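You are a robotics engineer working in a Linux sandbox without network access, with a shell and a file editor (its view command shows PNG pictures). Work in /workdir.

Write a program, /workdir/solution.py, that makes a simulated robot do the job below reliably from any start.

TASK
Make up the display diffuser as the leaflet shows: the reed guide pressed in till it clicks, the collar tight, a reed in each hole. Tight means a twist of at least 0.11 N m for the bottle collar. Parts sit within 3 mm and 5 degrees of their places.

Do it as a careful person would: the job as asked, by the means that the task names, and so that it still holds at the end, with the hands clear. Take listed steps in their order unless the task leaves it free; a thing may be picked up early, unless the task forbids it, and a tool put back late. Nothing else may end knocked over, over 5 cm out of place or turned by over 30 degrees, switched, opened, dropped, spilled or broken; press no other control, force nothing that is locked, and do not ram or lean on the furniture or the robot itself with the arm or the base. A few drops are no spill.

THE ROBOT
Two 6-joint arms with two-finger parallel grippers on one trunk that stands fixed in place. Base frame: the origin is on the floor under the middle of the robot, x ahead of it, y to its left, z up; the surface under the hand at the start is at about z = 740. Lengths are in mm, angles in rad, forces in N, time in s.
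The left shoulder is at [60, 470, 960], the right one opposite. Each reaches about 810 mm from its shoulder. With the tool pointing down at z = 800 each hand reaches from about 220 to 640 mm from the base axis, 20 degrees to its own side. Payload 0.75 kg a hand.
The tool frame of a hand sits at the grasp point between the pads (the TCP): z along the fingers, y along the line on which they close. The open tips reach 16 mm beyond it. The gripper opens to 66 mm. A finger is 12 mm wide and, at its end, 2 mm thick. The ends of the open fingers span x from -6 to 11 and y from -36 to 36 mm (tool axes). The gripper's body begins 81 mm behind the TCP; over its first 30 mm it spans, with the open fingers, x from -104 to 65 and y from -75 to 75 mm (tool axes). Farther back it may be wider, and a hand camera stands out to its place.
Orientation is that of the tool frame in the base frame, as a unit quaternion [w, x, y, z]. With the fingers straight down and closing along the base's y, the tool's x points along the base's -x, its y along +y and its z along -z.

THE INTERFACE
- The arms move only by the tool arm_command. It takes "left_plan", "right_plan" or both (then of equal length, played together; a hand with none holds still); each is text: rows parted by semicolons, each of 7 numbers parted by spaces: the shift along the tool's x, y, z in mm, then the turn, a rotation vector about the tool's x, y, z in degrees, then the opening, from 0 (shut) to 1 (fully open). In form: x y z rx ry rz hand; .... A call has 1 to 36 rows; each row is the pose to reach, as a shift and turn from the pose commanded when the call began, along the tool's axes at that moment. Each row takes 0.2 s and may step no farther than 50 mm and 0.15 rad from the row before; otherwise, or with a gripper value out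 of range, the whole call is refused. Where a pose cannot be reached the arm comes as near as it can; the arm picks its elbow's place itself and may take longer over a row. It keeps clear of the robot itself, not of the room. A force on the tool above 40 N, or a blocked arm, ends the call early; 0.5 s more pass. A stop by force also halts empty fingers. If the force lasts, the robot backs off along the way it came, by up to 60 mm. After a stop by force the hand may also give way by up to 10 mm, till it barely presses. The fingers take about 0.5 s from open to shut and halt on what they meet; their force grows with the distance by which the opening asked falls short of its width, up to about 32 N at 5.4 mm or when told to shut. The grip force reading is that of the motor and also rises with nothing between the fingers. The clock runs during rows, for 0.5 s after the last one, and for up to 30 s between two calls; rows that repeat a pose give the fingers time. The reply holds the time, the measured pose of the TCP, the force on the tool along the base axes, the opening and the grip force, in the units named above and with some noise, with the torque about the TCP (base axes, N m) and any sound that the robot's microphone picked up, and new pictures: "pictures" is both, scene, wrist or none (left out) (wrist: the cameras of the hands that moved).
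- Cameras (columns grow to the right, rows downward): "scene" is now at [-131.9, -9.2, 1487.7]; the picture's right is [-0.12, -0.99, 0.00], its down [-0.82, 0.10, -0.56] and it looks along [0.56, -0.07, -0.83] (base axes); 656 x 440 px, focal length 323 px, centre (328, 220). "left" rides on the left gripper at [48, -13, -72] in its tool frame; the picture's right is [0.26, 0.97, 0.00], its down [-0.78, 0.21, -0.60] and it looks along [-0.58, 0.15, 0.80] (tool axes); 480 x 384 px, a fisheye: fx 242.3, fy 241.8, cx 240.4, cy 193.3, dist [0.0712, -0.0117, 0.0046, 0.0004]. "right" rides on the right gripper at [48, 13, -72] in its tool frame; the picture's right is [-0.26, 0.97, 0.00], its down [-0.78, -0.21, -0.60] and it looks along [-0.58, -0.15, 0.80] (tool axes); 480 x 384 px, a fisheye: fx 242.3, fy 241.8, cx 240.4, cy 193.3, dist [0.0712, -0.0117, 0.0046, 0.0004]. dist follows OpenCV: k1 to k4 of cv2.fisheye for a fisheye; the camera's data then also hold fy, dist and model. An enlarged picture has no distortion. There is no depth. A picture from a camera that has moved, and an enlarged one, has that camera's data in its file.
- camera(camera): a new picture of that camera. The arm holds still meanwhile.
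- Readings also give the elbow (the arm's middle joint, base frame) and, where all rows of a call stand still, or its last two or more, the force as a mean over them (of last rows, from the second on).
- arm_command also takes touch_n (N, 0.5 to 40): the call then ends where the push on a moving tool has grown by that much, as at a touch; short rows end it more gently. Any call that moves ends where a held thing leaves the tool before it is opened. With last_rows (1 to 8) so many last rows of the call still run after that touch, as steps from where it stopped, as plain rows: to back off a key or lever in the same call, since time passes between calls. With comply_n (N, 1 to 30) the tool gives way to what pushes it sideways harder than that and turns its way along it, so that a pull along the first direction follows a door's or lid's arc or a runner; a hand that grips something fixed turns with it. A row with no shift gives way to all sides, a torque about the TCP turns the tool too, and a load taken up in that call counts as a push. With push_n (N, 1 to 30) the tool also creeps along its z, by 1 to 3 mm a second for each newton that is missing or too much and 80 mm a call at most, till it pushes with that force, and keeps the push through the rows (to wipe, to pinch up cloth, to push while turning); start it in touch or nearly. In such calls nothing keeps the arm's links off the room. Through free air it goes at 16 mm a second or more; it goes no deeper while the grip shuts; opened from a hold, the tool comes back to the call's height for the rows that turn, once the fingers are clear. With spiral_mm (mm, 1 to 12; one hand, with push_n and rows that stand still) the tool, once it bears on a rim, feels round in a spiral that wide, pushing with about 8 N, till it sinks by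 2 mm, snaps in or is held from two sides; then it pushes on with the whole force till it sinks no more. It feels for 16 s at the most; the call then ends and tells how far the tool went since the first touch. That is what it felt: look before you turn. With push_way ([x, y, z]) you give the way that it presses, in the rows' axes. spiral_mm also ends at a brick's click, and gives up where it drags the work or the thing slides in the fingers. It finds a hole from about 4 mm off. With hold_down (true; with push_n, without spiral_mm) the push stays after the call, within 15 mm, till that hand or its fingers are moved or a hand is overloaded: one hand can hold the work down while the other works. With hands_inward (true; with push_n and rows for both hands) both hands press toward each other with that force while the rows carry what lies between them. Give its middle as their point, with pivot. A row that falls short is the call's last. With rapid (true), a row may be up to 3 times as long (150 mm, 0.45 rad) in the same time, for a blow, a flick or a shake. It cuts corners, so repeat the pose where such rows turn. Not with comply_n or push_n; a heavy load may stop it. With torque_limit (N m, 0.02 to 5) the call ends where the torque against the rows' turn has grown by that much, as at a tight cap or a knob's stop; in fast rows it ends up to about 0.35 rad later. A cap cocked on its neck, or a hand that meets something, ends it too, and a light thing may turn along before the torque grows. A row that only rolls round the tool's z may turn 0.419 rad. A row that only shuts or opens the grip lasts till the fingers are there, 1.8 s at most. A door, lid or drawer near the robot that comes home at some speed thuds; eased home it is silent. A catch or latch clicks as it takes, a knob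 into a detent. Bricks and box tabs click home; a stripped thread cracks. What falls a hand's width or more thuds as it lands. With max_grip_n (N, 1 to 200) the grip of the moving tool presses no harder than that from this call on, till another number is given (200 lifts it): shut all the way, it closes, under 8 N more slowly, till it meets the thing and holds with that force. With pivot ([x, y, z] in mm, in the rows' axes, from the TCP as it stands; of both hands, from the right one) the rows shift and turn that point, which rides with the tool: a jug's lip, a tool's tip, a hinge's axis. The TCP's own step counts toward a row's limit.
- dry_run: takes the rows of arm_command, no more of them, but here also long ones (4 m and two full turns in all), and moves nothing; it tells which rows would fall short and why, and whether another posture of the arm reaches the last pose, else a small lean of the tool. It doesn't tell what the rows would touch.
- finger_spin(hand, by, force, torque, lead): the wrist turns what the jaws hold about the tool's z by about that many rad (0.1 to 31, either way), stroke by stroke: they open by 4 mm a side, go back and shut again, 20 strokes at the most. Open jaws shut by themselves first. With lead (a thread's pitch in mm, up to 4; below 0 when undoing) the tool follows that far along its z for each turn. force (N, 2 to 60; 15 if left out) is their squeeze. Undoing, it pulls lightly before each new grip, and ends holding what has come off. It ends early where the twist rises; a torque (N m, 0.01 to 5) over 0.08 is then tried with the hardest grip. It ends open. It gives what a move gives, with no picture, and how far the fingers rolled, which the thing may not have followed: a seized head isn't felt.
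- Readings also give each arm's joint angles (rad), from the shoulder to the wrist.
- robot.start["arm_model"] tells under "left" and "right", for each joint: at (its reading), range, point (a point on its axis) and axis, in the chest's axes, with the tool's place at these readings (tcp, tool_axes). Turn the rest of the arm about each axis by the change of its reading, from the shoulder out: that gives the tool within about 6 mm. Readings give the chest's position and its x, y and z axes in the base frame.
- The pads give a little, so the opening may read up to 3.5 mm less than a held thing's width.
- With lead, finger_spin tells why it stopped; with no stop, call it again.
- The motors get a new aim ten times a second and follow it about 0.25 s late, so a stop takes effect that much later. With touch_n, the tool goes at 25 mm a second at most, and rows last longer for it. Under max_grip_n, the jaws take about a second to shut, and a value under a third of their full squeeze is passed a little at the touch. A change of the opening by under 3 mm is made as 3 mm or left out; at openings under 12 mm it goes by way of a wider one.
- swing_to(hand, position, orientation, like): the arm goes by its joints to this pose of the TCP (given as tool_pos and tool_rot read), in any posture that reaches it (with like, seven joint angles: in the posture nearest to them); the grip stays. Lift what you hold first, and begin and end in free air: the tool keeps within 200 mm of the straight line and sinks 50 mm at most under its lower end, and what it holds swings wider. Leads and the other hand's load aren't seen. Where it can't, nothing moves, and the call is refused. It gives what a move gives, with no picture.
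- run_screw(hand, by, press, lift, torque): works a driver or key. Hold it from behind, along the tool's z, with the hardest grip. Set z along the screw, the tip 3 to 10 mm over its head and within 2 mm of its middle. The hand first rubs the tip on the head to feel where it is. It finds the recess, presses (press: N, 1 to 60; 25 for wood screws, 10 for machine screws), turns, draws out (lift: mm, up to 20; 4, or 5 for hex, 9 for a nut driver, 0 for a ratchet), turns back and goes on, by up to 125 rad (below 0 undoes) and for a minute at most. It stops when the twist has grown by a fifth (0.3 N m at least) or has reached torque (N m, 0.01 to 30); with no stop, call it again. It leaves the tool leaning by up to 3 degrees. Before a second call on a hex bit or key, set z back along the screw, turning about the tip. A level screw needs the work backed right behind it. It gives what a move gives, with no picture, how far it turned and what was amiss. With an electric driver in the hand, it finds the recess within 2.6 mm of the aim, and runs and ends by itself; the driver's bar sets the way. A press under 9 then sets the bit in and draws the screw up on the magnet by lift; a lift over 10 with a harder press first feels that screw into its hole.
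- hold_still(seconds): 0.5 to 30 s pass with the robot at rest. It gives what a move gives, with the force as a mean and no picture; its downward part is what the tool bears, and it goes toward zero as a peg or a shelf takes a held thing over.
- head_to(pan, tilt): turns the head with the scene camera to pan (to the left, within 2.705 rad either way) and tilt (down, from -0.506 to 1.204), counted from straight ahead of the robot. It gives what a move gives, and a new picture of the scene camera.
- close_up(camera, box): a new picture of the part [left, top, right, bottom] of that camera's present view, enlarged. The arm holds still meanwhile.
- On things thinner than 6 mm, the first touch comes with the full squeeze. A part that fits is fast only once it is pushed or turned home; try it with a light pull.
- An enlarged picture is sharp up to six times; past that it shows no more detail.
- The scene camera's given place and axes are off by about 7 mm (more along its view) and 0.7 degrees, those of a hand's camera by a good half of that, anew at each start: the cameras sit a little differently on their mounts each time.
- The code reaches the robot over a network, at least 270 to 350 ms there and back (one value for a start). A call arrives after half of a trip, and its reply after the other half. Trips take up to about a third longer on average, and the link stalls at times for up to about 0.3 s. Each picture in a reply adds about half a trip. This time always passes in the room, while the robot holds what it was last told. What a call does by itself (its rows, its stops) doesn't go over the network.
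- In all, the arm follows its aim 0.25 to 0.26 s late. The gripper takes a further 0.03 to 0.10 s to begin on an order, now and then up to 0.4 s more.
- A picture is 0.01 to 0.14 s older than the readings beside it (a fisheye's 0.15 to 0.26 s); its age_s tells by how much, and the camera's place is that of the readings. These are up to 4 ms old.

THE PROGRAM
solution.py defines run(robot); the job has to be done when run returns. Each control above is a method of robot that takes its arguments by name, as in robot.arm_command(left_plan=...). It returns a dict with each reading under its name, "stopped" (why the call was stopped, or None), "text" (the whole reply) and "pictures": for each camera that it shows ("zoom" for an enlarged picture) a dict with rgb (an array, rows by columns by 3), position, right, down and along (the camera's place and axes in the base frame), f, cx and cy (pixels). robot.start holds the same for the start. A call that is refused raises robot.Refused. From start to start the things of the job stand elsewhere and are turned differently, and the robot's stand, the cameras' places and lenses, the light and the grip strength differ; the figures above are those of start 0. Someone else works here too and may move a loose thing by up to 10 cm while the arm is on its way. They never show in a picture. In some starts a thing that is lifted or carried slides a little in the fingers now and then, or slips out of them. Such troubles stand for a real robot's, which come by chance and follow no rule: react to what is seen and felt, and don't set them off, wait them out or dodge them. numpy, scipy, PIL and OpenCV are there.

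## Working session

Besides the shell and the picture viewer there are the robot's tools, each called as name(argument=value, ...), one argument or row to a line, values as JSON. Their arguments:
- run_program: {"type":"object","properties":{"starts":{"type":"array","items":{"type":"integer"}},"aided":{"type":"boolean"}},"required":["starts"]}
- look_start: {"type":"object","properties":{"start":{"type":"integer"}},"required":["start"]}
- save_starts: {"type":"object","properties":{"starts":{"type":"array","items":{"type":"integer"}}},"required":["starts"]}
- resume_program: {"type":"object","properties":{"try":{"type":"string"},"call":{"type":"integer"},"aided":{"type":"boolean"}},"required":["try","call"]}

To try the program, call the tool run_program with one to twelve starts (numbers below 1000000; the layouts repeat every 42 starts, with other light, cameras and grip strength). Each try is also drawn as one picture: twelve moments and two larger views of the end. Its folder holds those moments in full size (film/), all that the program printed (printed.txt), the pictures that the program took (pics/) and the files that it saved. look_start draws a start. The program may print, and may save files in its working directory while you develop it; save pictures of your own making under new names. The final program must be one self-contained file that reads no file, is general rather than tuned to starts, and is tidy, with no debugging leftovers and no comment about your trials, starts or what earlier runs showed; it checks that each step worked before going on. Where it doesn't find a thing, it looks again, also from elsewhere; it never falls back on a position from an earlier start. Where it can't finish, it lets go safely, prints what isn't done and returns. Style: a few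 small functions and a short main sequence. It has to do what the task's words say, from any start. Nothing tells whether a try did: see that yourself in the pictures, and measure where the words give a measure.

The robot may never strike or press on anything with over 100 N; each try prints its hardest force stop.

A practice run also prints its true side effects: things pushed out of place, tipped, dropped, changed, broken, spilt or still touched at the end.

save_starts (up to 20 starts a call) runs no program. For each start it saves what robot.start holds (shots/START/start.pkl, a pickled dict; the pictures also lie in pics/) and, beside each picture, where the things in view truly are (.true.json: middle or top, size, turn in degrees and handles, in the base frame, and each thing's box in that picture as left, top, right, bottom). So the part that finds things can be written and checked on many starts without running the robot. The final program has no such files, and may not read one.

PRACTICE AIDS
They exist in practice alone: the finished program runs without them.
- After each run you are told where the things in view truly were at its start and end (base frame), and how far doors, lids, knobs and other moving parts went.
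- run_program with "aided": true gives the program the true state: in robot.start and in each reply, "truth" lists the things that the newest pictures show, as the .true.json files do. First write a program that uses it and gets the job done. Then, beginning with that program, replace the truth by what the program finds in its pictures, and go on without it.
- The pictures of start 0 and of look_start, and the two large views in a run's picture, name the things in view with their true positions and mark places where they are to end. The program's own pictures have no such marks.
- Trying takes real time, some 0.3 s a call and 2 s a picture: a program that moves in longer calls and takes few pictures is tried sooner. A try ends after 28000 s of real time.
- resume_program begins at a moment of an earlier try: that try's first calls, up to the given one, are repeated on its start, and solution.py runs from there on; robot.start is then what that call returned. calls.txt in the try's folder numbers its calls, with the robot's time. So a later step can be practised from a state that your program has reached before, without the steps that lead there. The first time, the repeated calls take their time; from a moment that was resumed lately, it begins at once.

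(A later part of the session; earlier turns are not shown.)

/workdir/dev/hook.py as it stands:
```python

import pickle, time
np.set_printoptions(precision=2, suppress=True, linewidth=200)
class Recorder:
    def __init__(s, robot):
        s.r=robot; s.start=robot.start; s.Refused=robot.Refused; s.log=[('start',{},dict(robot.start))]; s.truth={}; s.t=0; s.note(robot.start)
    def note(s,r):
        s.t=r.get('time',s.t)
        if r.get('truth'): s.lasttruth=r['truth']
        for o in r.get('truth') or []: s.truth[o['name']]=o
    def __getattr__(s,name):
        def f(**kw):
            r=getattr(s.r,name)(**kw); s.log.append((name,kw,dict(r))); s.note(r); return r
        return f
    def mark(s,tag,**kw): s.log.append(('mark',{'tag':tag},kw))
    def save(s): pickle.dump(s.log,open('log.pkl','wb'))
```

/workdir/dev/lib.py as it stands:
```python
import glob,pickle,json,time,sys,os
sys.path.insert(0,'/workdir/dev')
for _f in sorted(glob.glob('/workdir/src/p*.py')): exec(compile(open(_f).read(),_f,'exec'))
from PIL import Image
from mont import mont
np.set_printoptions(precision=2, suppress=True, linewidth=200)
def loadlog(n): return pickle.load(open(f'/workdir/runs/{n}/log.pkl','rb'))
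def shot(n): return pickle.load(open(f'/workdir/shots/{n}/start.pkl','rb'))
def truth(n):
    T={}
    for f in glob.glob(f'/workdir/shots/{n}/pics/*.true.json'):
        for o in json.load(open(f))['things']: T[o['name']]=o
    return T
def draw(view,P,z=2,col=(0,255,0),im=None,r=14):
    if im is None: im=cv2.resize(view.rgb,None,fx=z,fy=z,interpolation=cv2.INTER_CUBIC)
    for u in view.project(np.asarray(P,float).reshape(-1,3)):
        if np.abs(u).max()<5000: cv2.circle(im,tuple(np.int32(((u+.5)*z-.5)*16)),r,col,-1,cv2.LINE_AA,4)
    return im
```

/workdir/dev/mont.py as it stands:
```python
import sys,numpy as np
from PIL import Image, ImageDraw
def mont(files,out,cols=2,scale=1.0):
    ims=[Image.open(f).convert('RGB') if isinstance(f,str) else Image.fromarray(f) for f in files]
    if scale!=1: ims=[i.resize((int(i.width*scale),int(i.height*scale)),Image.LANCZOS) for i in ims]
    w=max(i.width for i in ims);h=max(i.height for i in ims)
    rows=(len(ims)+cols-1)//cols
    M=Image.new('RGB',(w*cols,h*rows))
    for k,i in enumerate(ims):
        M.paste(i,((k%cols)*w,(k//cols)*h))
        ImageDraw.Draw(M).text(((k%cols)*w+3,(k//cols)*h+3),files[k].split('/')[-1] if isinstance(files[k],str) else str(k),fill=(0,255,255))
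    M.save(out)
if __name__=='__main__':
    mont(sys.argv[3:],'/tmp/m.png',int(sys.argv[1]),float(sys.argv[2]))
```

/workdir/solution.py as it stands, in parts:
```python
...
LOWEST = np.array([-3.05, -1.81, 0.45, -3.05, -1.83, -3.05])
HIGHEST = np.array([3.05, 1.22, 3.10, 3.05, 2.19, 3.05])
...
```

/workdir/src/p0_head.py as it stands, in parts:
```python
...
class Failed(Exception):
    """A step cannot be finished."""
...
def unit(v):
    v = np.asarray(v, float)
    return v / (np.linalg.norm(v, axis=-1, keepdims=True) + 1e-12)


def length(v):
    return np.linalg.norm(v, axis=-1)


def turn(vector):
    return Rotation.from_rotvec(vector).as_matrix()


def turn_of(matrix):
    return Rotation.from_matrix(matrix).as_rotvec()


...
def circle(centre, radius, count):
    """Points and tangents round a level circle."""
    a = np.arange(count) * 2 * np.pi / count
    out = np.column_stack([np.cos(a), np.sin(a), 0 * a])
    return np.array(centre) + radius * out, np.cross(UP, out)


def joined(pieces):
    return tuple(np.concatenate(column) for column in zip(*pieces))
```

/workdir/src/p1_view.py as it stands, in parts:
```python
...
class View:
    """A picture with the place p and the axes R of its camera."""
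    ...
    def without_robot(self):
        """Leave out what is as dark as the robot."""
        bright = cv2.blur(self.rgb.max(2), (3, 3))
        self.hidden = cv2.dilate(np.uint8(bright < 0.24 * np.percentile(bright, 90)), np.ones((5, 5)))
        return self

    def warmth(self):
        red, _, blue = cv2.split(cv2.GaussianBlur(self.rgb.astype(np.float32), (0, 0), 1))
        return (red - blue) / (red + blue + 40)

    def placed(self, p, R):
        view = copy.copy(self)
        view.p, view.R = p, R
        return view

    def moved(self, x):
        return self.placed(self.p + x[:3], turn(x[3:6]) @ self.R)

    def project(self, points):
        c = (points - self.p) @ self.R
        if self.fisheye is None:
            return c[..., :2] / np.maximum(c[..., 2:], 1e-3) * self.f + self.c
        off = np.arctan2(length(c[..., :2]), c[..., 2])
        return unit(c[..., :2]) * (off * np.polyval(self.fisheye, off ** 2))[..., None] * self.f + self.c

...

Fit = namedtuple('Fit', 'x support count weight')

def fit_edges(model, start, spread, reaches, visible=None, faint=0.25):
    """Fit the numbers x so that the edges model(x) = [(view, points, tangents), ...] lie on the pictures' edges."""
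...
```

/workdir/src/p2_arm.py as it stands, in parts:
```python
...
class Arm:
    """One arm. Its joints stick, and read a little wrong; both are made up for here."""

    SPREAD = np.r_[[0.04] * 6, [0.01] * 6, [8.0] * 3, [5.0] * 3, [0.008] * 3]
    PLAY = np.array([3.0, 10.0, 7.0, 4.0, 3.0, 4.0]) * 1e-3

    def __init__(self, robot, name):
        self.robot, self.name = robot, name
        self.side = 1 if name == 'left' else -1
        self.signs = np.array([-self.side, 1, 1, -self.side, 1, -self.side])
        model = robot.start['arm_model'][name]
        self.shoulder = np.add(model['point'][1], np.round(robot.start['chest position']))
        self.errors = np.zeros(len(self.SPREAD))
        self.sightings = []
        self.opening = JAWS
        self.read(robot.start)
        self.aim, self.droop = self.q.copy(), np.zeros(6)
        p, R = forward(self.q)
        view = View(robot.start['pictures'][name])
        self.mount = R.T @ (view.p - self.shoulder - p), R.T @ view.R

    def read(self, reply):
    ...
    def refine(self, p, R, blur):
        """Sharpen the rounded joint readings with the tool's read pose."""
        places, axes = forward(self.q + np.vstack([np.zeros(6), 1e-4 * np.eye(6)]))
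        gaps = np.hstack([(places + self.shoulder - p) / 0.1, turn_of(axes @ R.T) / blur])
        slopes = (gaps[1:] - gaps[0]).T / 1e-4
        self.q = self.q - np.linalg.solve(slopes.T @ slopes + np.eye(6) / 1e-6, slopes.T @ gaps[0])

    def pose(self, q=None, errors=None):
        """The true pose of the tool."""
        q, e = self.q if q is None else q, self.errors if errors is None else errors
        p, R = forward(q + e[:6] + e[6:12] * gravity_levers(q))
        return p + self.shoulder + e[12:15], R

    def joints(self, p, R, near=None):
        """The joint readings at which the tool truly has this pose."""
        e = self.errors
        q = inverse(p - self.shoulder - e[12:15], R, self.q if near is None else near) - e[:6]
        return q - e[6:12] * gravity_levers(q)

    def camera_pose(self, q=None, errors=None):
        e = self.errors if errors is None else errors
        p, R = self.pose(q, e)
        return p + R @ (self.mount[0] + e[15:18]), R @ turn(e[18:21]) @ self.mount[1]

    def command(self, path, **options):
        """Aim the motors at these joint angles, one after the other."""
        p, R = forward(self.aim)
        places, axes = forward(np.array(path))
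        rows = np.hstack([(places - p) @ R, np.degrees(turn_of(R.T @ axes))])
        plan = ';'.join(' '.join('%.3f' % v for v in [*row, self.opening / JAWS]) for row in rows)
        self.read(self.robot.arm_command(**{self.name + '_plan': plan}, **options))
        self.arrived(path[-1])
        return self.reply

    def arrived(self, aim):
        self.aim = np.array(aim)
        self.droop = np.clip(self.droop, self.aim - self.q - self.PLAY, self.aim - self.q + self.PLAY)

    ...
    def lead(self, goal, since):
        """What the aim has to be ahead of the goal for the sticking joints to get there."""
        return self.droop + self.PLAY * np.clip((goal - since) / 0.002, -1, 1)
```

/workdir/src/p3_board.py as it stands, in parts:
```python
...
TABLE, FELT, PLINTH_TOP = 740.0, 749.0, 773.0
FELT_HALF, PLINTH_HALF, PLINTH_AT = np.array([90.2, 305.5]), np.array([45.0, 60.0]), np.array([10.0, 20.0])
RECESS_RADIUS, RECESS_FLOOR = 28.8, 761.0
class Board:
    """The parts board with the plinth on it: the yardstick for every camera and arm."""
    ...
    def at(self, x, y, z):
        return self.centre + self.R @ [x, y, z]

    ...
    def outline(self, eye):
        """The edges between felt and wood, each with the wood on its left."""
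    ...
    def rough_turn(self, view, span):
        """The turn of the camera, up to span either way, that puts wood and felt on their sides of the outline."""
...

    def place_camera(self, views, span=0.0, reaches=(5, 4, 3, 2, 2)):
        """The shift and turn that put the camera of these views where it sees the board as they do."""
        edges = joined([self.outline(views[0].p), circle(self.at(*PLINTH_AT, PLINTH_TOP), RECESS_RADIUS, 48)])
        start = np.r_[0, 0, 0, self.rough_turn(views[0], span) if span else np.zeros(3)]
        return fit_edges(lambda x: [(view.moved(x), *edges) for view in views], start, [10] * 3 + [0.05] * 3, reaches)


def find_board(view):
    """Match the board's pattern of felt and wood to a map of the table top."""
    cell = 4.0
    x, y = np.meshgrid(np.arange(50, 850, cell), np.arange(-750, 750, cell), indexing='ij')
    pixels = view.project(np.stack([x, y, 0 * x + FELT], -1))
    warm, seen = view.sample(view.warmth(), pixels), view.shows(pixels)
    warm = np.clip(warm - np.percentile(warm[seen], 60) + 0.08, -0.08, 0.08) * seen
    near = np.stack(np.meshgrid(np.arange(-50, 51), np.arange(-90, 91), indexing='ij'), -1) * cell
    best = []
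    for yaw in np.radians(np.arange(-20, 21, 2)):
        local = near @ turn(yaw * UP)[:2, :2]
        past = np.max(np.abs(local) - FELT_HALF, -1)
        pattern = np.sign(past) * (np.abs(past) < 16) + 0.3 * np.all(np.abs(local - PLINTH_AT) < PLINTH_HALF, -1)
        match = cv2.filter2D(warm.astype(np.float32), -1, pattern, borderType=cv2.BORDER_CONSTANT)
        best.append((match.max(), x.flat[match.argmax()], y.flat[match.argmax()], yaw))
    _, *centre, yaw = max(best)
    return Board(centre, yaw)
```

View /tmp/m.png

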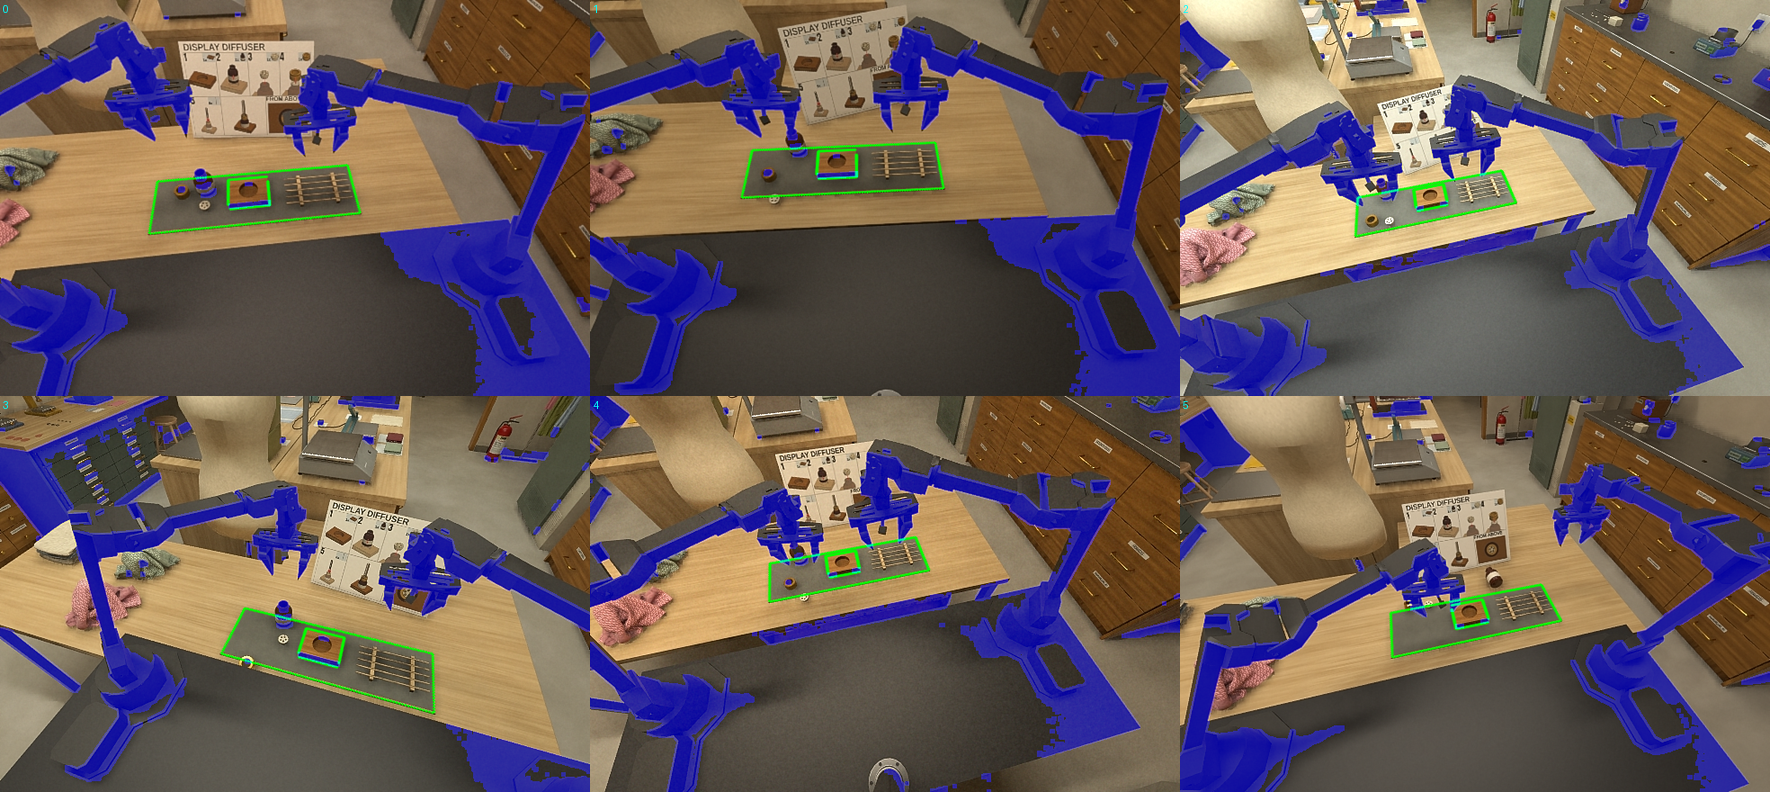

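```bash
cd /workdir; cat runs/004_start0/pics/005_left.json; echo; cat runs/004_start0/pics/105_zoom.json; echo; python3 - <<'EOF'
import pickle,numpy as np
L=pickle.load(open('/workdir/runs/004_start0/log.pkl','rb'))
for n,kw,r in L[2:6]:
    print(n,kw); print({k:v for k,v in r.items() if k not in('pictures','truth')})
    for k,p in r.get('pictures',{}).items(): print(k,{a:b for a,b in p.items() if a!='rgb'})
EOF
```

```text
{"position": [343.4, 55.4, 1071.7], "right": [-0.2562, 0.9666, 0.0015], "down": [0.7735, 0.2041, 0.5999], "along": [0.5796, 0.1549, -0.8], "f": 242.3, "cx": 240.4, "cy": 193.3, "fy": 241.8, "dist": [0.0712, -0.0117, 0.0046, 0.0004], "model": "fisheye", "age_s": 0.16}
{"position": [340.0, 60.2, 1029.4], "right": [-0.2612, 0.9653, 0.0002], "down": [0.7703, 0.2083, 0.6027], "along": [0.5818, 0.1576, -0.7979], "f": 412.4, "cx": 240.7, "cy": 270.1, "age_s": 0.184}
arm_command {'left_plan': '-7.265 -34.748 12.232 0.229 -0.229 -0.057 1.000;-14.529 -69.495 24.464 0.458 -0.458 -0.115 1.000;-21.794 -104.243 36.696 0.688 -0.688 -0.172 1.000;-29.059 -138.991 48.928 0.917 -0.917 -0.229 1.000'}
{'stopped': None, 'text': "time: 4.4\nleft_tool_pos: [390.0, 70.0, 998.4]\nleft_tool_rot: [-0.001, 0.002, 1.0, 0.003]\nleft_contact_force: [-5.0, 6.6, -3.1]\nleft_wrist_torque: [-0.02, 0.0, -0.06]\nleft_gripper_width: 66.0\nleft_grip_force: 0.0\nleft_joint angles: [0.881, 0.609, 0.0, 0.873, -0.002, 1.663, 0.878]\nleft_elbow: [200.2, 299.9, 1171.9]\nright_tool_pos: [300.2, -397.9, 1048.4]\nright_tool_rot: [-0.001, 0.001, 1.0, 0.005]\nright_contact_force: [2.3, 0.4, 2.0]\nright_wrist_torque: [-0.02, -0.07, -0.04]\nright_gripper_width: 66.0\nright_grip_force: 0.1\nright_joint angles: [0.283, -0.358, 0.0, 1.974, 0.01, 1.525, 0.284]\nright_elbow: [12.9, -484.1, 1261.9]\nleft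 joints allow a turn about the tool's z of: [3.84, -2.094]\nchest position: [-0.1, 0.1, 960.1]\nchest axes: [[1.0, 0.0, 0.0], [0.0, 1.0, 0.0], [0.0, 0.0, 1.0]]\nhead pan, tilt: [-0.122, 0.976]", 'time': 4.4, 'left_tool_pos': [390.0, 70.0, 998.4], 'left_tool_rot': [-0.001, 0.002, 1.0, 0.003], 'left_contact_force': [-5.0, 6.6, -3.1], 'left_wrist_torque': [-0.02, 0.0, -0.06], 'left_gripper_width': 66.0, 'left_grip_force': 0.0, 'left_joint angles': [0.881, 0.609, 0.0, 0.873, -0.002, 1.663, 0.878], 'left_elbow': [200.2, 299.9, 1171.9], 'right_tool_pos': [300.2, -397.9, 1048.4], 'right_tool_rot': [-0.001, 0.001, 1.0, 0.005], 'right_contact_force': [2.3, 0.4, 2.0], 'right_wrist_torque': [-0.02, -0.07, -0.04], 'right_gripper_width': 66.0, 'right_grip_force': 0.1, 'right_joint angles': [0.283, -0.358, 0.0, 1.974, 0.01, 1.525, 0.284], 'right_elbow': [12.9, -484.1, 1261.9], 'chest position': [-0.1, 0.1, 960.1], 'chest axes': [[1.0, 0.0, 0.0], [0.0, 1.0, 0.0], [0.0, 0.0, 1.0]], 'head pan, tilt': [-0.122, 0.976], 'arm_model': {'left': {'at': [0.71401, 0.15167, 0.0, 1.40796, 0.00052, 1.60186, 0.71017], 'range': [[-3.05433, 3.05433], [-1.81514, 1.22173], [0.0, 0.0], [0.03491, 3.10669], [-3.05433, 3.05433], [-1.8326, 2.19911], [-3.05433, 3.05433]], 'point': [[60.0, 470.0, -48.1], [60.0, 470.0, 0.0], [60.0, 470.0, 0.0], [138.7, 401.8, 287.6], [289.9, 270.8, 289.8], [365.4, 205.3, 290.9], [363.8, 206.6, 186.2]], 'axis': [[0.0, 0.0, -1.0], [0.6549, 0.7557, 0.0], [0.0, 0.0, 0.0], [0.6549, 0.7557, 0.0], [-0.7557, 0.6549, -0.0112], [0.6549, 0.7557, -0.0005], [0.0154, -0.0126, 0.9998]], 'slides': [False, False, False, False, False, False, False], 'tcp': [362.4, 207.8, 91.2], 'tool_axes': [[-0.9999, 0.0031, 0.0146], [0.0033, 0.9999, 0.0126], [-0.0146, 0.0126, -0.9998]]}, 'right': {'at': [0.91176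, 0.32219, 0.0, 1.37113, 0.00175, 1.46974, 0.90705], 'range': [[-3.05433, 3.05433], [-1.81514, 1.22173], [0.0, 0.0], [0.03491, 3.10669], [-3.05433, 3.05433], [-1.8326, 2.19911], [-3.05433, 3.05433]], 'point': [[60.0, -470.0, -48.0], [60.0, -470.0, 0.0], [60.0, -470.0, 0.0], [152.8, -350.3, 265.7], [274.3, -193.3, 241.3], [335.1, -114.9, 229.1], [333.6, -116.5, 124.3]], 'axis': [[0.0, 0.0, 1.0], [-0.7906, 0.6124, 0.0], [0.0, 0.0, 0.0], [-0.7906, 0.6124, 0.0], [0.6078, 0.7847, -0.1222], [-0.7905, 0.6125, 0.0018], [-0.0145, -0.0158, -0.9998]], 'slides': [False, False, False, False, False, False, False], 'tcp': [332.3, -118.0, 29.4], 'tool_axes': [[-0.9999, -0.0036, 0.0138], [-0.0039, 0.9999, -0.0158], [-0.0137, -0.0158, -0.9998]]}}, "right joints allow a turn about the tool's z of": [2.793, -3.316], "left joints allow a turn about the tool's z of": [3.84, -2.094]}
hold_still {'seconds': 0.5}
{'stopped': None, 'text': 'time: 5.8\nleft_tool_pos: [391.1, 69.2, 998.9]\nleft_tool_rot: [0.002, 0.001, 1.0, 0.002]\nleft_contact_force: [-5.5, 6.4, -2.6]\nleft_mean force: [-5.09, 6.79, -2.5]\nleft_wrist_torque: [-0.06, -0.03, -0.07]\nleft_gripper_width: 66.0\nleft_grip_force: 0.1\nleft_joint angles: [0.881, 0.613, 0.0, 0.866, -0.003, 1.665, 0.88]\nleft_elbow: [201.0, 299.0, 1170.9]\nright_tool_pos: [300.1, -398.1, 1048.5]\nright_tool_rot: [-0.001, 0.002, 1.0, 0.005]\nright_contact_force: [2.5, 1.7, 0.7]\nright_mean force: [2.73, 1.46, 1.01]\nright_wrist_torque: [-0.02, -0.07, -0.05]\nright_gripper_width: 66.0\nright_grip_force: 0.0\nright_joint angles: [0.283, -0.358, 0.0, 1.974, 0.01, 1.525, 0.284]\nright_elbow: [12.9, -484.1, 1261.9]\nchest position: [-0.1, 0.1, 960.1]\nchest axes: [[1.0, 0.0, 0.0], [0.0, 1.0, 0.0], [0.0, 0.0, 1.0]]\nhead pan, tilt: [-0.122, 0.976]', 'time': 5.8, 'left_tool_pos':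 [391.1, 69.2, 998.9], 'left_tool_rot': [0.002, 0.001, 1.0, 0.002], 'left_contact_force': [-5.5, 6.4, -2.6], 'left_wrist_torque': [-0.06, -0.03, -0.07], 'left_gripper_width': 66.0, 'left_grip_force': 0.1, 'left_joint angles': [0.881, 0.613, 0.0, 0.866, -0.003, 1.665, 0.88], 'left_elbow': [201.0, 299.0, 1170.9], 'right_tool_pos': [300.1, -398.1, 1048.5], 'right_tool_rot': [-0.001, 0.002, 1.0, 0.005], 'right_contact_force': [2.5, 1.7, 0.7], 'right_wrist_torque': [-0.02, -0.07, -0.05], 'right_gripper_width': 66.0, 'right_grip_force': 0.0, 'right_joint angles': [0.283, -0.358, 0.0, 1.974, 0.01, 1.525, 0.284], 'right_elbow': [12.9, -484.1, 1261.9], 'chest position': [-0.1, 0.1, 960.1], 'chest axes': [[1.0, 0.0, 0.0], [0.0, 1.0, 0.0], [0.0, 0.0, 1.0]], 'head pan, tilt': [-0.122, 0.976], 'arm_model': {'left': {'at': [0.71401, 0.15167, 0.0, 1.40796, 0.00052, 1.60186, 0.71017], 'range': [[-3.05433, 3.05433], [-1.81514, 1.22173], [0.0, 0.0], [0.03491, 3.10669], [-3.05433, 3.05433], [-1.8326, 2.19911], [-3.05433, 3.05433]], 'point': [[60.0, 470.0, -48.1], [60.0, 470.0, 0.0], [60.0, 470.0, 0.0], [138.7, 401.8, 287.6], [289.9, 270.8, 289.8], [365.4, 205.3, 290.9], [363.8, 206.6, 186.2]], 'axis': [[0.0, 0.0, -1.0], [0.6549, 0.7557, 0.0], [0.0, 0.0, 0.0], [0.6549, 0.7557, 0.0], [-0.7557, 0.6549, -0.0112], [0.6549, 0.7557, -0.0005], [0.0154, -0.0126, 0.9998]], 'slides': [False, False, False, False, False, False, False], 'tcp': [362.4, 207.8, 91.2], 'tool_axes': [[-0.9999, 0.0031, 0.0146], [0.0033, 0.9999, 0.0126], [-0.0146, 0.0126, -0.9998]]}, 'right': {'at': [0.91176, 0.32219, 0.0, 1.37113, 0.00175, 1.46974, 0.90705], 'range': [[-3.05433, 3.05433], [-1.81514, 1.22173], [0.0, 0.0], [0.03491, 3.10669], [-3.05433, 3.05433], [-1.8326, 2.19911], [-3.05433, 3.05433]], 'point': [[60.0, -470.0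, -48.0], [60.0, -470.0, 0.0], [60.0, -470.0, 0.0], [152.8, -350.3, 265.7], [274.3, -193.3, 241.3], [335.1, -114.9, 229.1], [333.6, -116.5, 124.3]], 'axis': [[0.0, 0.0, 1.0], [-0.7906, 0.6124, 0.0], [0.0, 0.0, 0.0], [-0.7906, 0.6124, 0.0], [0.6078, 0.7847, -0.1222], [-0.7905, 0.6125, 0.0018], [-0.0145, -0.0158, -0.9998]], 'slides': [False, False, False, False, False, False, False], 'tcp': [332.3, -118.0, 29.4], 'tool_axes': [[-0.9999, -0.0036, 0.0138], [-0.0039, 0.9999, -0.0158], [-0.0137, -0.0158, -0.9998]]}}, "right joints allow a turn about the tool's z of": [2.793, -3.316], "left joints allow a turn about the tool's z of": [3.84, -2.094], 'left_mean force': [-5.09, 6.79, -2.5], 'right_mean force': [2.73, 1.46, 1.01]}
camera {'camera': 'left'}
{'stopped': None, 'text': 'taken', 'time': 5.8, 'left_tool_pos': [391.1, 69.2, 998.9], 'left_tool_rot': [0.002, 0.001, 1.0, 0.002], 'left_contact_force': [-5.5, 6.4, -2.6], 'left_wrist_torque': [-0.06, -0.03, -0.07], 'left_gripper_width': 66.0, 'left_grip_force': 0.1, 'left_joint angles': [0.881, 0.613, 0.0, 0.866, -0.003, 1.665, 0.88], 'left_elbow': [201.0, 299.0, 1170.9], 'right_tool_pos': [300.1, -398.1, 1048.5], 'right_tool_rot': [-0.001, 0.002, 1.0, 0.005], 'right_contact_force': [2.5, 1.7, 0.7], 'right_wrist_torque': [-0.02, -0.07, -0.05], 'right_gripper_width': 66.0, 'right_grip_force': 0.0, 'right_joint angles': [0.283, -0.358, 0.0, 1.974, 0.01, 1.525, 0.284], 'right_elbow': [12.9, -484.1, 1261.9], 'chest position': [-0.1, 0.1, 960.1], 'chest axes': [[1.0, 0.0, 0.0], [0.0, 1.0, 0.0], [0.0, 0.0, 1.0]], 'head pan, tilt': [-0.122, 0.976], 'arm_model': {'left': {'at': [0.71401, 0.15167, 0.0, 1.40796, 0.00052, 1.60186, 0.71017], 'range': [[-3.05433, 3.05433], [-1.81514, 1.22173], [0.0, 0.0], [0.03491, 3.10669], [-3.05433, 3.05433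], [-1.8326, 2.19911], [-3.05433, 3.05433]], 'point': [[60.0, 470.0, -48.1], [60.0, 470.0, 0.0], [60.0, 470.0, 0.0], [138.7, 401.8, 287.6], [289.9, 270.8, 289.8], [365.4, 205.3, 290.9], [363.8, 206.6, 186.2]], 'axis': [[0.0, 0.0, -1.0], [0.6549, 0.7557, 0.0], [0.0, 0.0, 0.0], [0.6549, 0.7557, 0.0], [-0.7557, 0.6549, -0.0112], [0.6549, 0.7557, -0.0005], [0.0154, -0.0126, 0.9998]], 'slides': [False, False, False, False, False, False, False], 'tcp': [362.4, 207.8, 91.2], 'tool_axes': [[-0.9999, 0.0031, 0.0146], [0.0033, 0.9999, 0.0126], [-0.0146, 0.0126, -0.9998]]}, 'right': {'at': [0.91176, 0.32219, 0.0, 1.37113, 0.00175, 1.46974, 0.90705], 'range': [[-3.05433, 3.05433], [-1.81514, 1.22173], [0.0, 0.0], [0.03491, 3.10669], [-3.05433, 3.05433], [-1.8326, 2.19911], [-3.05433, 3.05433]], 'point': [[60.0, -470.0, -48.0], [60.0, -470.0, 0.0], [60.0, -470.0, 0.0], [152.8, -350.3, 265.7], [274.3, -193.3, 241.3], [335.1, -114.9, 229.1], [333.6, -116.5, 124.3]], 'axis': [[0.0, 0.0, 1.0], [-0.7906, 0.6124, 0.0], [0.0, 0.0, 0.0], [-0.7906, 0.6124, 0.0], [0.6078, 0.7847, -0.1222], [-0.7905, 0.6125, 0.0018], [-0.0145, -0.0158, -0.9998]], 'slides': [False, False, False, False, False, False, False], 'tcp': [332.3, -118.0, 29.4], 'tool_axes': [[-0.9999, -0.0036, 0.0138], [-0.0039, 0.9999, -0.0158], [-0.0137, -0.0158, -0.9998]]}}, "right joints allow a turn about the tool's z of": [2.793, -3.316], "left joints allow a turn about the tool's z of": [3.84, -2.094], 'left_mean force': [-5.09, 6.79, -2.5], 'right_mean force': [2.73, 1.46, 1.01], 'taken': ''}
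left {'position': array([ 343.4,   55.4, 1071.7]), 'right': array([-0.2562,  0.9666,  0.0015]), 'down': array([0.7735, 0.2041, 0.5999]), 'along': array([ 0.5796,  0.1549, -0.8   ]), 'f': 242.3, 'cx': 240.4, 'cy': 193.3, 'fy': 241.8, 'dist': array([ 0.0712, -0.0117,  0.0046,  0.0004]), 'model': 'fisheye', 'age_s': 0.16}
arm_command {'left_plan': '0.688 0.261 34.449 0.115 0.115 -0.057 1.000;1.377 0.522 68.898 0.229 0.229 -0.115 1.000'}
{'stopped': None, 'text': "time: 7.6\nleft_tool_pos: [391.0, 68.6, 936.1]\nleft_tool_rot: [0.003, 0.0, 1.0, -0.003]\nleft_contact_force: [1.1, -0.6, 0.6]\nleft_wrist_torque: [0.07, -0.02, 0.01]\nleft_gripper_width: 66.0\nleft_grip_force: 0.1\nleft_joint angles: [0.881, 0.609, 0.0, 1.084, 0.0, 1.44, 0.881]\nleft_elbow: [199.9, 300.2, 1172.2]\nright_tool_pos: [300.0, -398.2, 1048.4]\nright_tool_rot: [-0.002, 0.002, 1.0, 0.005]\nright_contact_force: [1.9, 1.4, 0.9]\nright_wrist_torque: [0.0, -0.07, -0.02]\nright_gripper_width: 66.0\nright_grip_force: 0.1\nright_joint angles: [0.283, -0.358, 0.0, 1.974, 0.01, 1.525, 0.284]\nright_elbow: [12.9, -484.1, 1261.9]\nleft joints allow a turn about the tool's z of: [3.84, -2.094]\nchest position: [-0.1, 0.1, 960.1]\nchest axes: [[1.0, 0.0, 0.0], [0.0, 1.0, 0.0], [0.0, 0.0, 1.0]]\nhead pan, tilt: [-0.122, 0.976]", 'time': 7.6, 'left_tool_pos': [391.0, 68.6, 936.1], 'left_tool_rot': [0.003, 0.0, 1.0, -0.003], 'left_contact_force': [1.1, -0.6, 0.6], 'left_wrist_torque': [0.07, -0.02, 0.01], 'left_gripper_width': 66.0, 'left_grip_force': 0.1, 'left_joint angles': [0.881, 0.609, 0.0, 1.084, 0.0, 1.44, 0.881], 'left_elbow': [199.9, 300.2, 1172.2], 'right_tool_pos': [300.0, -398.2, 1048.4], 'right_tool_rot': [-0.002, 0.002, 1.0, 0.005], 'right_contact_force': [1.9, 1.4, 0.9], 'right_wrist_torque': [0.0, -0.07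, -0.02], 'right_gripper_width': 66.0, 'right_grip_force': 0.1, 'right_joint angles': [0.283, -0.358, 0.0, 1.974, 0.01, 1.525, 0.284], 'right_elbow': [12.9, -484.1, 1261.9], 'chest position': [-0.1, 0.1, 960.1], 'chest axes': [[1.0, 0.0, 0.0], [0.0, 1.0, 0.0], [0.0, 0.0, 1.0]], 'head pan, tilt': [-0.122, 0.976], 'arm_model': {'left': {'at': [0.71401, 0.15167, 0.0, 1.40796, 0.00052, 1.60186, 0.71017], 'range': [[-3.05433, 3.05433], [-1.81514, 1.22173], [0.0, 0.0], [0.03491, 3.10669], [-3.05433, 3.05433], [-1.8326, 2.19911], [-3.05433, 3.05433]], 'point': [[60.0, 470.0, -48.1], [60.0, 470.0, 0.0], [60.0, 470.0, 0.0], [138.7, 401.8, 287.6], [289.9, 270.8, 289.8], [365.4, 205.3, 290.9], [363.8, 206.6, 186.2]], 'axis': [[0.0, 0.0, -1.0], [0.6549, 0.7557, 0.0], [0.0, 0.0, 0.0], [0.6549, 0.7557, 0.0], [-0.7557, 0.6549, -0.0112], [0.6549, 0.7557, -0.0005], [0.0154, -0.0126, 0.9998]], 'slides': [False, False, False, False, False, False, False], 'tcp': [362.4, 207.8, 91.2], 'tool_axes': [[-0.9999, 0.0031, 0.0146], [0.0033, 0.9999, 0.0126], [-0.0146, 0.0126, -0.9998]]}, 'right': {'at': [0.91176, 0.32219, 0.0, 1.37113, 0.00175, 1.46974, 0.90705], 'range': [[-3.05433, 3.05433], [-1.81514, 1.22173], [0.0, 0.0], [0.03491, 3.10669], [-3.05433, 3.05433], [-1.8326, 2.19911], [-3.05433, 3.05433]], 'point': [[60.0, -470.0, -48.0], [60.0, -470.0, 0.0], [60.0, -470.0, 0.0], [152.8, -350.3, 265.7], [274.3, -193.3, 241.3], [335.1, -114.9, 229.1], [333.6, -116.5, 124.3]], 'axis': [[0.0, 0.0, 1.0], [-0.7906, 0.6124, 0.0], [0.0, 0.0, 0.0], [-0.7906, 0.6124, 0.0], [0.6078, 0.7847, -0.1222], [-0.7905, 0.6125, 0.0018], [-0.0145, -0.0158, -0.9998]], 'slides': [False, False, False, False, False, False, False], 'tcp': [332.3, -118.0, 29.4], 'tool_axes': [[-0.9999, -0.0036, 0.0138], [-0.0039, 0.9999, -0.0158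], [-0.0137, -0.0158, -0.9998]]}}, "right joints allow a turn about the tool's z of": [2.793, -3.316], "left joints allow a turn about the tool's z of": [3.84, -2.094], 'left_mean force': [-5.09, 6.79, -2.5], 'right_mean force': [2.73, 1.46, 1.01], 'taken': ''}
```

```bash
cd /workdir; python3 - <<'EOF'
s=open('/workdir/src/p2_arm.py').read()
s=s.replace("""SPREAD = np.r_[[0.04] * 6, [0.01] * 6, [8.0] * 3, [5.0] * 3, [0.008] * 3]""","""SPREAD = np.r_[[0.04] * 6, [0.01] * 6, [15.0, 15.0, 3.0], [5.0] * 3, [0.008] * 3]""")
s+='''
    def glide(self, p, R, step=20.0, **options):
        """Move the tool in a straight line; true if nothing stopped it."""
        start, axes = self.pose()
        swivel = turn_of(R @ axes.T)
        count = int(max(length(p - start) / step, length(swivel) / 0.08)) + 1
        path = [self.q]
        for share in np.arange(1, count + 1) / count:
            path.append(self.joints(start + share * (p - start), turn(share * swivel) @ axes, path[-1]))
        aims = [goal + self.lead(goal, since) for since, goal in zip(path, path[1:])]
        return all(not self.command(aims[i:i + 36], **options)['stopped'] for i in range(0, count, 36))

    def miss(self, p, R):
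        here, axes = self.pose()
        return np.hypot(length(here - p), 40 * length(turn_of(R @ axes.T)))

    def settle(self, p, R, within=0.8, tries=6):
        """Nudge the joints until the tool rests at this pose."""
        goal = self.joints(p, R)
        for _ in range(tries):
            self.rest()
            if self.miss(p, R) < within:
                break
            self.command([goal + self.droop + np.clip(3 * (goal - self.q), -self.PLAY, self.PLAY)])

    def rest(self, seconds=0.5):
        self.read(self.robot.hold_still(seconds=seconds))

    def grip(self, opening, **options):
        self.opening = opening
        self.command([self.aim] * 2, **options)

    def picture(self, around=None, radius=None):
        """A picture from the hand's camera: the whole, or a close-up of a ball round a point."""
        if around is None:
            view = View(self.robot.camera(camera=self.name)['pictures'][self.name])
            self.lens = view
        else:
            view = close_up(self.robot, self.name, self.lens.placed(*self.camera_pose()), around, radius)
        R = view.R @ self.mount[1].T
        self.refine(view.p - R @ self.mount[0], R, 3e-4)
        return view.placed(*self.camera_pose())

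    def look(self, board, span=0.0):
        """Take a picture, and learn from the board in it where the hand truly is."""
        self.rest()
        view = self.picture()
        fit = board.place_camera([copy.copy(view).without_robot()], span)
        if fit.support > 0.6 and fit.count > 110:
            seen = view.moved(fit.x)
            self.sightings.append((self.q, seen.p, seen.R, np.linalg.inv(fit.weight)))
            self.learn()
        return view.placed(*self.camera_pose())

    def learn(self):
        """Fit the arm's errors to all sightings of the board, trusting those from near this posture most."""
        q, p, R, scatter = map(np.array, zip(*self.sightings))
        slack = 0.1 + 0.5 * np.minimum(length(q - self.q), 1)
        floor = slack[:, None, None] ** 2 * np.diag([1, 1, 1, 2e-5, 2e-5, 2e-5])
        whiten = np.linalg.inv(np.linalg.cholesky(scatter + floor))

        def gaps(x):
            places, axes = self.camera_pose(q, x * self.SPREAD)
            gap = np.hstack([places - p, turn_of(axes @ np.swapaxes(R, 1, 2))])
            return np.r_[np.einsum('nij,nj->ni', whiten, gap).ravel(), x]

        self.errors = least_squares(gaps, self.errors / self.SPREAD, loss='soft_l1', f_scale=2).x * self.SPREAD
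'''
s=s.replace("""        self.mount = R.T @ (view.p - self.shoulder - p), R.T @ view.R
""","""        self.mount, self.lens = (R.T @ (view.p - self.shoulder - p), R.T @ view.R), view
""")
s=s.replace("""            view = View(self.robot.camera(camera=self.name)['pictures'][self.name])
            self.lens = view
""","""            view = View(self.robot.camera(camera=self.name)['pictures'][self.name])
""")
s=s.replace("""        self.arrived(path[-1])
        return self.reply
""","""        self.arrived(self.q + self.droop if self.reply['stopped'] else path[-1])
        return self.reply
""")
open('/workdir/src/p2_arm.py','w').write(s)
s=open('/workdir/src/p1_view.py').read()
s=s.replace('''Fit = namedtuple(''','''def close_up(robot, camera, view, around, radius):
    """An enlarged picture of a ball round a point, from the camera whose whole picture is placed like view."""
    half = np.clip(view.f[0] * radius / length(around - view.p), 30, view.size[1] / 2 - 1) * np.array([1, 1])
    middle = np.clip(view.project(around), half, view.size - half)
    box = np.rint(np.r_[middle - half, middle + half]).astype(int).tolist()
    return View(robot.close_up(camera=camera, box=box)['pictures']['zoom'])


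Fit = namedtuple(''')
s=s.replace("""    def warmth(self):""","""    def in_warmth(self):
        \"\"\"The view with edges only where warm colours meet cold ones.\"\"\"
        view = copy.copy(self)
        view.tone = np.dstack([5 * self.warmth()] * 3)
        return view

    def warmth(self):""")
open('/workdir/src/p1_view.py','w').write(s)
s=open('/workdir/src/p3_board.py').read()
a=s.index("    def place_camera"); b=s.index("def find_board")
s=s[:a]+'''    def place_camera(self, views, span=0.0):
        """The shift and turn that put the camera of these views where it sees the board as they do."""
        edges = joined([self.outline(views[0].p), circle(self.at(*PLINTH_AT, PLINTH_TOP), RECESS_RADIUS, 48)])
        x = np.r_[0, 0, 0, self.rough_turn(views[0], span) if span else np.zeros(3)]
        far = (12, 8) * (len(views) > 1)
        for shown, reaches in (([view.in_warmth() for view in views], far + (5, 4, 3)), (views, (2, 2))):
            fit = fit_edges(lambda x: [(view.moved(x), *edges) for view in shown], x, [10] * 3 + [0.05] * 3, reaches)
            x = fit.x
        return fit


'''+s[b:]
s+='''

class Scene:
    """The camera on the head, placed by the board."""

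    def __init__(self, robot):
        self.robot = robot
        self.view = View(robot.camera(camera='scene')['pictures']['scene']).without_robot()
        self.board = find_board(self.view)
        self.view = self.view.moved(np.r_[0, 0, 0, self.board.rough_turn(self.view, 0.02)])
        views = [self.picture(self.board.at(0, y, FELT), 120) for y in (-220, 0, 220)]
        fit = self.board.place_camera(views)
        if fit.support < 0.6:
            raise Failed('the parts board is not to be seen')
        self.view = self.view.moved(fit.x)

    def picture(self, around=None, radius=None):
        if around is None:
            view = View(self.robot.camera(camera='scene')['pictures']['scene'])
        else:
            view = close_up(self.robot, 'scene', self.view, around, radius)
        return view.placed(self.view.p, self.view.R)
'''
open('/workdir/src/p3_board.py','w').write(s)
EOF
cat > dev/t2.py <<'EOF'
from lib import *
class R: pass
for run,B in (('004_start0',np.array([380,50.])),('004_start11',np.array([330,-50.]))):
    log=loadlog(run); r0=R(); r0.start=log[0][2]; b=Board(B,0); arms={h:Arm(r0,h) for h in('left','right')}
    for n,kw,r in log:
        if n=='camera' and kw['camera']!='scene':
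            a=arms[kw['camera']]; r0.hold_still=lambda **k:r; r0.camera=lambda **k:r
            t=time.time(); k=len(a.sightings); p0=a.read(r) and a.pose()[0]; v=a.look(b,0.11 if k<8 else 0)
            f=b.place_camera([v.without_robot()])
            print(a.name[0],len(a.sightings)-k,a.pose()[0]-p0,'%.2f'%f.support,f.count,f.x[:3],'%.2fs'%(time.time()-t))
    for a in arms.values(): e=a.errors; print(np.degrees(e[:12]),e[12:18],np.degrees(e[18:]))
    break
EOF
cd dev; python3 t2.py
```

```text
l 1 [-0.73  0.05  1.12] 0.99 294 [-0.49  0.   -0.04] 0.40s
l 1 [ 0.47 -0.7   2.  ] 1.00 255 [-0.08 -0.05  0.02] 0.29s
l 1 [0.72 0.96 5.94] 1.00 227 [ 0.28  0.99 -1.46] 0.27s
l 1 [ 0.67 -0.44 -0.28] 0.99 226 [-0.14  0.22  0.11] 0.28s
l 1 [-0.31 -0.61 -3.07] 0.99 235 [-0.56  0.01 -0.06] 0.29s
l 1 [ 0.61 -0.12  1.26] 0.99 259 [-0.2  -0.08  0.03] 0.27s
l 1 [-0.14  0.3  -1.61] 0.90 225 [ 0.13 -0.05 -0.08] 0.29s
l 1 [ 0.57 -1.22  0.92] 0.99 230 [-0.02  0.3   0.21] 0.27s
l 1 [-0.98  1.13 -0.2 ] 0.99 200 [0.1  0.23 0.28] 0.05s
l 1 [-0.78  1.93  0.81] 0.99 226 [ 0.03  0.15 -0.05] 0.05s
l 1 [-4.61 -3.15 -0.04] 0.99 245 [-0.17 -0.06  0.1 ] 0.10s
l 1 [ 1.1   0.34 -0.16] 1.00 249 [ 0.03 -0.05 -0.03] 0.07s
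l 1 [0.76 0.98 0.97] 0.98 246 [-0.49  0.14 -0.2 ] 0.06s
l 1 [-0.3  -0.12  0.45] 1.00 250 [ 0.24 -0.03  0.01] 0.08s
l 1 [-0.54 -1.06 -0.92] 0.93 246 [ 0.16 -0.03  0.18] 0.06s
l 1 [-0.36 -0.15  1.34] 1.00 255 [ 0.08 -0.   -0.09] 0.06s
l 1 [-0.02  0.15 -0.01] 1.00 294 [-0.16  0.02 -0.03] 0.08s
l 1 [-0.09 -0.07  0.13] 0.99 239 [-0.03 -0.05  0.29] 0.07s
l 1 [-0.15 -0.57 -0.69] 0.98 232 [ 0.11 -0.04  0.04] 0.09s
l 1 [0.02 0.05 0.21] 0.99 260 [ 0.24  0.04 -0.06] 0.07s
l 1 [ 0.52 -1.81 -0.3 ] 1.00 260 [ 0.41 -0.02  0.23] 0.08s
l 1 [ 0.68 -1.79 -0.5 ] 0.98 258 [0.34 0.21 0.52] 0.07s
l 1 [ 1.03 -1.5   0.29] 0.98 255 [0.12 0.12 0.2 ] 0.07s
l 1 [ 0.66 -1.43  0.08] 0.98 259 [0.09 0.23 0.16] 0.06s
l 1 [-0.23  0.18  0.08] 0.99 264 [-0.62 -0.03 -0.28] 0.06s
l 1 [-0.33 -0.25  0.54] 0.93 136 [-0.76  2.19 -0.43] 0.07s
l 1 [-0.85  0.32 -1.1 ] 0.96 198 [ 0.6   0.01 -0.08] 0.08s
l 1 [0.16 0.05 0.43] 0.99 272 [ 0.74 -0.02 -0.03] 0.07s
l 1 [-0.01 -0.15 -0.23] 0.98 277 [0.45 0.08 0.12] 0.06s
l 1 [0.1  0.19 0.  ] 0.98 278 [ 0.06 -0.25 -0.04] 0.05s
l 1 [-0.21 -0.09  0.1 ] 0.98 281 [ 0.37  0.16 -0.08] 0.06s
r 1 [-1.04 -1.08 -2.73] 0.83 261 [-0.1   0.13 -0.06] 0.31s
r 1 [-1.85 -1.34 -2.36] 0.91 259 [-0.22 -1.03  0.27] 0.29s
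r 1 [ 0.05 -0.13 -0.02] 0.92 259 [ 0.28  0.01 -0.07] 0.25s
r 1 [0.02 0.06 0.1 ] 0.91 259 [ 0.19  0.09 -0.09] 0.26s
r 1 [ 1.45 -0.81  2.57] 0.88 242 [ 0.21 -0.17  0.26] 0.27s
r 1 [ 0.05  0.06 -0.25] 0.88 242 [ 0.39 -0.08  0.19] 0.26s
r 1 [ 0.09 -0.4   0.15] 0.88 241 [ 0.62  0.1  -0.02] 0.26s
r 1 [ 1.31  0.97 -0.93] 0.88 239 [0.42 0.42 0.06] 0.26s
r 1 [ 0.35  0.05 -0.24] 0.89 238 [0.44 0.24 0.04] 0.05s
r 1 [0.29 0.2  0.14] 0.88 238 [0.26 0.04 0.14] 0.06s
r 1 [-0.93  1.31  0.69] 0.88 236 [ 0.09  0.04 -0.03] 0.06s
r 1 [ 5.24 -6.59 -0.63] 0.93 244 [-0.05  0.08 -0.12] 0.07s
r 1 [ 0.51 -0.58 -0.34] 0.93 244 [-0.04  0.11 -0.07] 0.05s
r 1 [ 0.58  0.18 -0.13] 0.93 243 [ 0.12  0.02 -0.05] 0.05s
r 1 [ 0.12  0.12 -0.31] 0.94 242 [ 0.05  0.12 -0.1 ] 0.05s
r 1 [-0.12  0.32 -0.37] 0.94 242 [-0.01  0.25 -0.22] 0.06s
r 1 [-0.24  0.32 -0.27] 0.96 243 [-0.1   0.23 -0.19] 0.05s
r 1 [-0.19  0.03 -0.16] 0.94 240 [-0.09  0.02 -0.1 ] 0.05s
r 1 [-5.63  4.99  6.12] 0.97 229 [0.22 0.03 0.24] 0.11s
r 1 [ 0.11  0.23 -1.88] 0.99 232 [ 0.02 -1.25  0.41] 0.08s
r 1 [-0.65  1.21  0.97] 0.99 236 [-0.17 -0.59 -0.  ] 0.06s
r 1 [-0.86 -0.43  0.43] 0.98 237 [-0.13 -0.63  0.16] 0.06s
r 1 [0.3  0.17 0.81] 1.00 257 [ 0.04  0.01 -0.04] 0.13s
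r 1 [ 1.15 -0.88  0.51] 1.00 258 [-0.05  0.01  0.02] 0.06s
r 1 [ 0.22 -0.2  -0.45] 0.99 244 [-0.45  0.29 -0.62] 0.07s
r 1 [ 0.41 -0.    0.43] 0.98 246 [-0.55  0.38 -0.39] 0.06s
r 1 [ 0.21 -0.14  0.32] 0.98 247 [-0.36  0.3  -0.26] 0.06s
r 1 [ 0.16 -0.08  0.18] 0.98 251 [-0.61 -0.35 -0.37] 0.07s
r 1 [ 0.08 -0.27  0.07] 0.97 237 [-0.81 -0.67 -0.73] 0.06s
r 1 [ 0.22 -0.3   0.06] 0.97 214 [ 0.43 -0.91  0.2 ] 0.06s
r 1 [0.01 0.18 0.42] 0.99 206 [ 1.03 -0.13  0.24] 0.06s
[ 1.03  0.19 -0.86 -3.59 -0.82  1.26 -0.   -0.07  0.1  -0.02  0.08 -0.  ] [-7.07  5.    0.77 -6.34  1.75  3.16] [-0.15  0.53  0.05]
[ 0.45  1.26 -0.24 -3.26  1.24  1.29  0.    0.12 -0.89  0.03  0.12 -0.  ] [-1.78  1.19  3.98  3.29  0.23 -0.92] [0.14 0.19 0.05]
```

```bash
cd /workdir; cat >> src/p0_head.py <<'EOF'


def facing(azimuth, pitch, roll=0.0):
    """The axes of a tool that leans by pitch from straight down toward azimuth."""
    return Rotation.from_euler('ZYZ', np.stack(np.broadcast_arrays(azimuth, np.pi - pitch, roll), -1)).as_matrix()


def bearing(v):
    return np.arctan2(v[..., 1], v[..., 0])


def grid(*ranges):
    """All combinations of the values, one column for each range."""
    return [column.ravel() for column in np.meshgrid(*ranges, indexing='ij')]
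EOF
cat > dev/e5.py <<'EOF'
def viewing(arm, target, distance, R):
    sweet = unit([-0.30, 0.1*arm.side, 0.95])
    return target - np.asarray(distance)[...,None] * (R @ sweet) - R @ arm.mount[0]
def within(q): return np.all((q>LOWEST+0.05)&(q<HIGHEST-0.05),-1)
def park(arm):
    arm.swing(arm.joints(arm.shoulder+[250,0,90], facing(0,0), np.zeros(6)))
def calibrate(arm, board):
    swing,pitch,roll,along,dist=grid([-.6,0,.6],[-.3,0,.3,.6],[-.9,0,.9],[-100,0,100],[230,320])
    target=board.seat+along[:,None]*board.R[:,1]
    R=facing(bearing(target-arm.shoulder)+swing,pitch,roll+swing); p=viewing(arm,target,dist,R)
    q=arm.joints(p,R,np.zeros(6))
    ok=within(q)&(p[:,2]>900)&(p[:,0]<board.centre[0]+110)&(p[:,1]*arm.side>-200)&(q[:,2]<2.3)&(q[:,4]>0.5)&(p[:,0]>260)
    q=q[ok]; w=np.array([3,2,2,1.5,1.5,0.7]); gap=1/(0.01+length((q-q.mean(0))*w)); print(len(q))
    for k in range(8):
        i=gap.argmax(); arm.swing(q[i]); p0=arm.pose()[0]; arm.look(board,0.11); print(k,len(arm.sightings),q[i],arm.pose()[0]-p0)
        d=length((q-q[i])*w); gap=d if k==0 else np.minimum(gap,d)
    e=arm.errors; print(np.degrees(e[:12]),e[12:18],np.degrees(e[18:]))
def setup(robot):
    T={o['name']:o for o in robot.start['truth']}
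    arms={h:Arm(robot,h) for h in('left','right')}
    for a in arms.values(): park(a)
    scene=Scene(robot); B=np.array(robot.truth['diffuser parts board']['centre'][:2]); print('board',scene.board.centre[:2]-B)
    scene.view=scene.view.moved(np.r_[B-scene.board.centre[:2],0,0,0,0]); scene.board=Board(B,0)
    robot.mark('scene',p=scene.view.p,R=scene.view.R)
    for a in arms.values():
        calibrate(a,scene.board)
        for w in (66,40,20,0):
            a.grip(w); a.rest(); v=a.picture(); z=a.picture(a.pose()[0]+a.pose()[1]@[0,0,16],45)
            robot.mark('fingers',hand=a.name,width=a.width,pose=a.pose(),cam=a.camera_pose(),errors=a.errors,mount=a.mount)
        a.grip(66)
        park(a)
    return arms,scene
EOF
cat > dev/e6.py <<'EOF'
def run(robot):
    robot=Recorder(robot)
    try:
        arms,scene=setup(robot); b=scene.board; a=arms['left']
        for n,rad in (('diffuser bottle',55),('reed guide',25),('bottle collar',30),('teak plinth',50)):
            c=np.array(robot.truth[n]['centre']); scene.picture(c,rad); robot.mark('part',name=n,cam=(scene.view.p,scene.view.R),truth=robot.truth[n])
            for sw,pit,d in ((0,0.0,220),(0,0.6,200),(0.6,0.9,210),(-0.6,0.9,210)):
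                R=facing(bearing(c-a.shoulder)+sw,pit); p=viewing(a,c,d,R); p[2]=max(p[2],860); q=a.joints(p,R,np.zeros(6))
                if not within(q) or q[2]>2.7: print('skip',n,sw,pit,q); continue
                a.swing(q); a.look(b); a.picture(c,rad); robot.mark('part',name=n,cam=a.camera_pose(),truth=robot.truth[n])
        for roll in (0,0.8,1.57,2.4):
            p=b.seat+[0,0,180]; R=facing(-np.pi/2,1.3,roll); a.swing(a.joints(p,R,np.zeros(6))); a.rest()
            for w in (66,0):
                a.grip(w); scene.picture(p-50*R[:,2],130); robot.mark('hand',pose=a.pose(),cam=(scene.view.p,scene.view.R),width=a.width)
        a.grip(66)
        p=np.array([300,100,980.]); R=facing(-1.2,0.2,-1.6); a.swing(a.joints(p,R,np.zeros(6))); a.look(b); robot.mark('platform',cam=a.camera_pose())
        p=np.array([340,50,900.]); R=facing(-1.2,0.2,-1.6); a.swing(a.joints(p,R,np.zeros(6))); a.look(b); robot.mark('platform',cam=a.camera_pose())
    finally: robot.save()
EOF
cat > dev/mk.sh <<'EOF'
#!/bin/bash
cd /workdir; f=""; for e in "$@"; do f="$f dev/$e.py"; done
cat src/p*.py dev/hook.py $f > solution.py; python3 -m py_compile solution.py
EOF
chmod +x dev/mk.sh; echo >> dev/hook.py; dev/mk.sh e5 e6
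```

```text
(no output)
```

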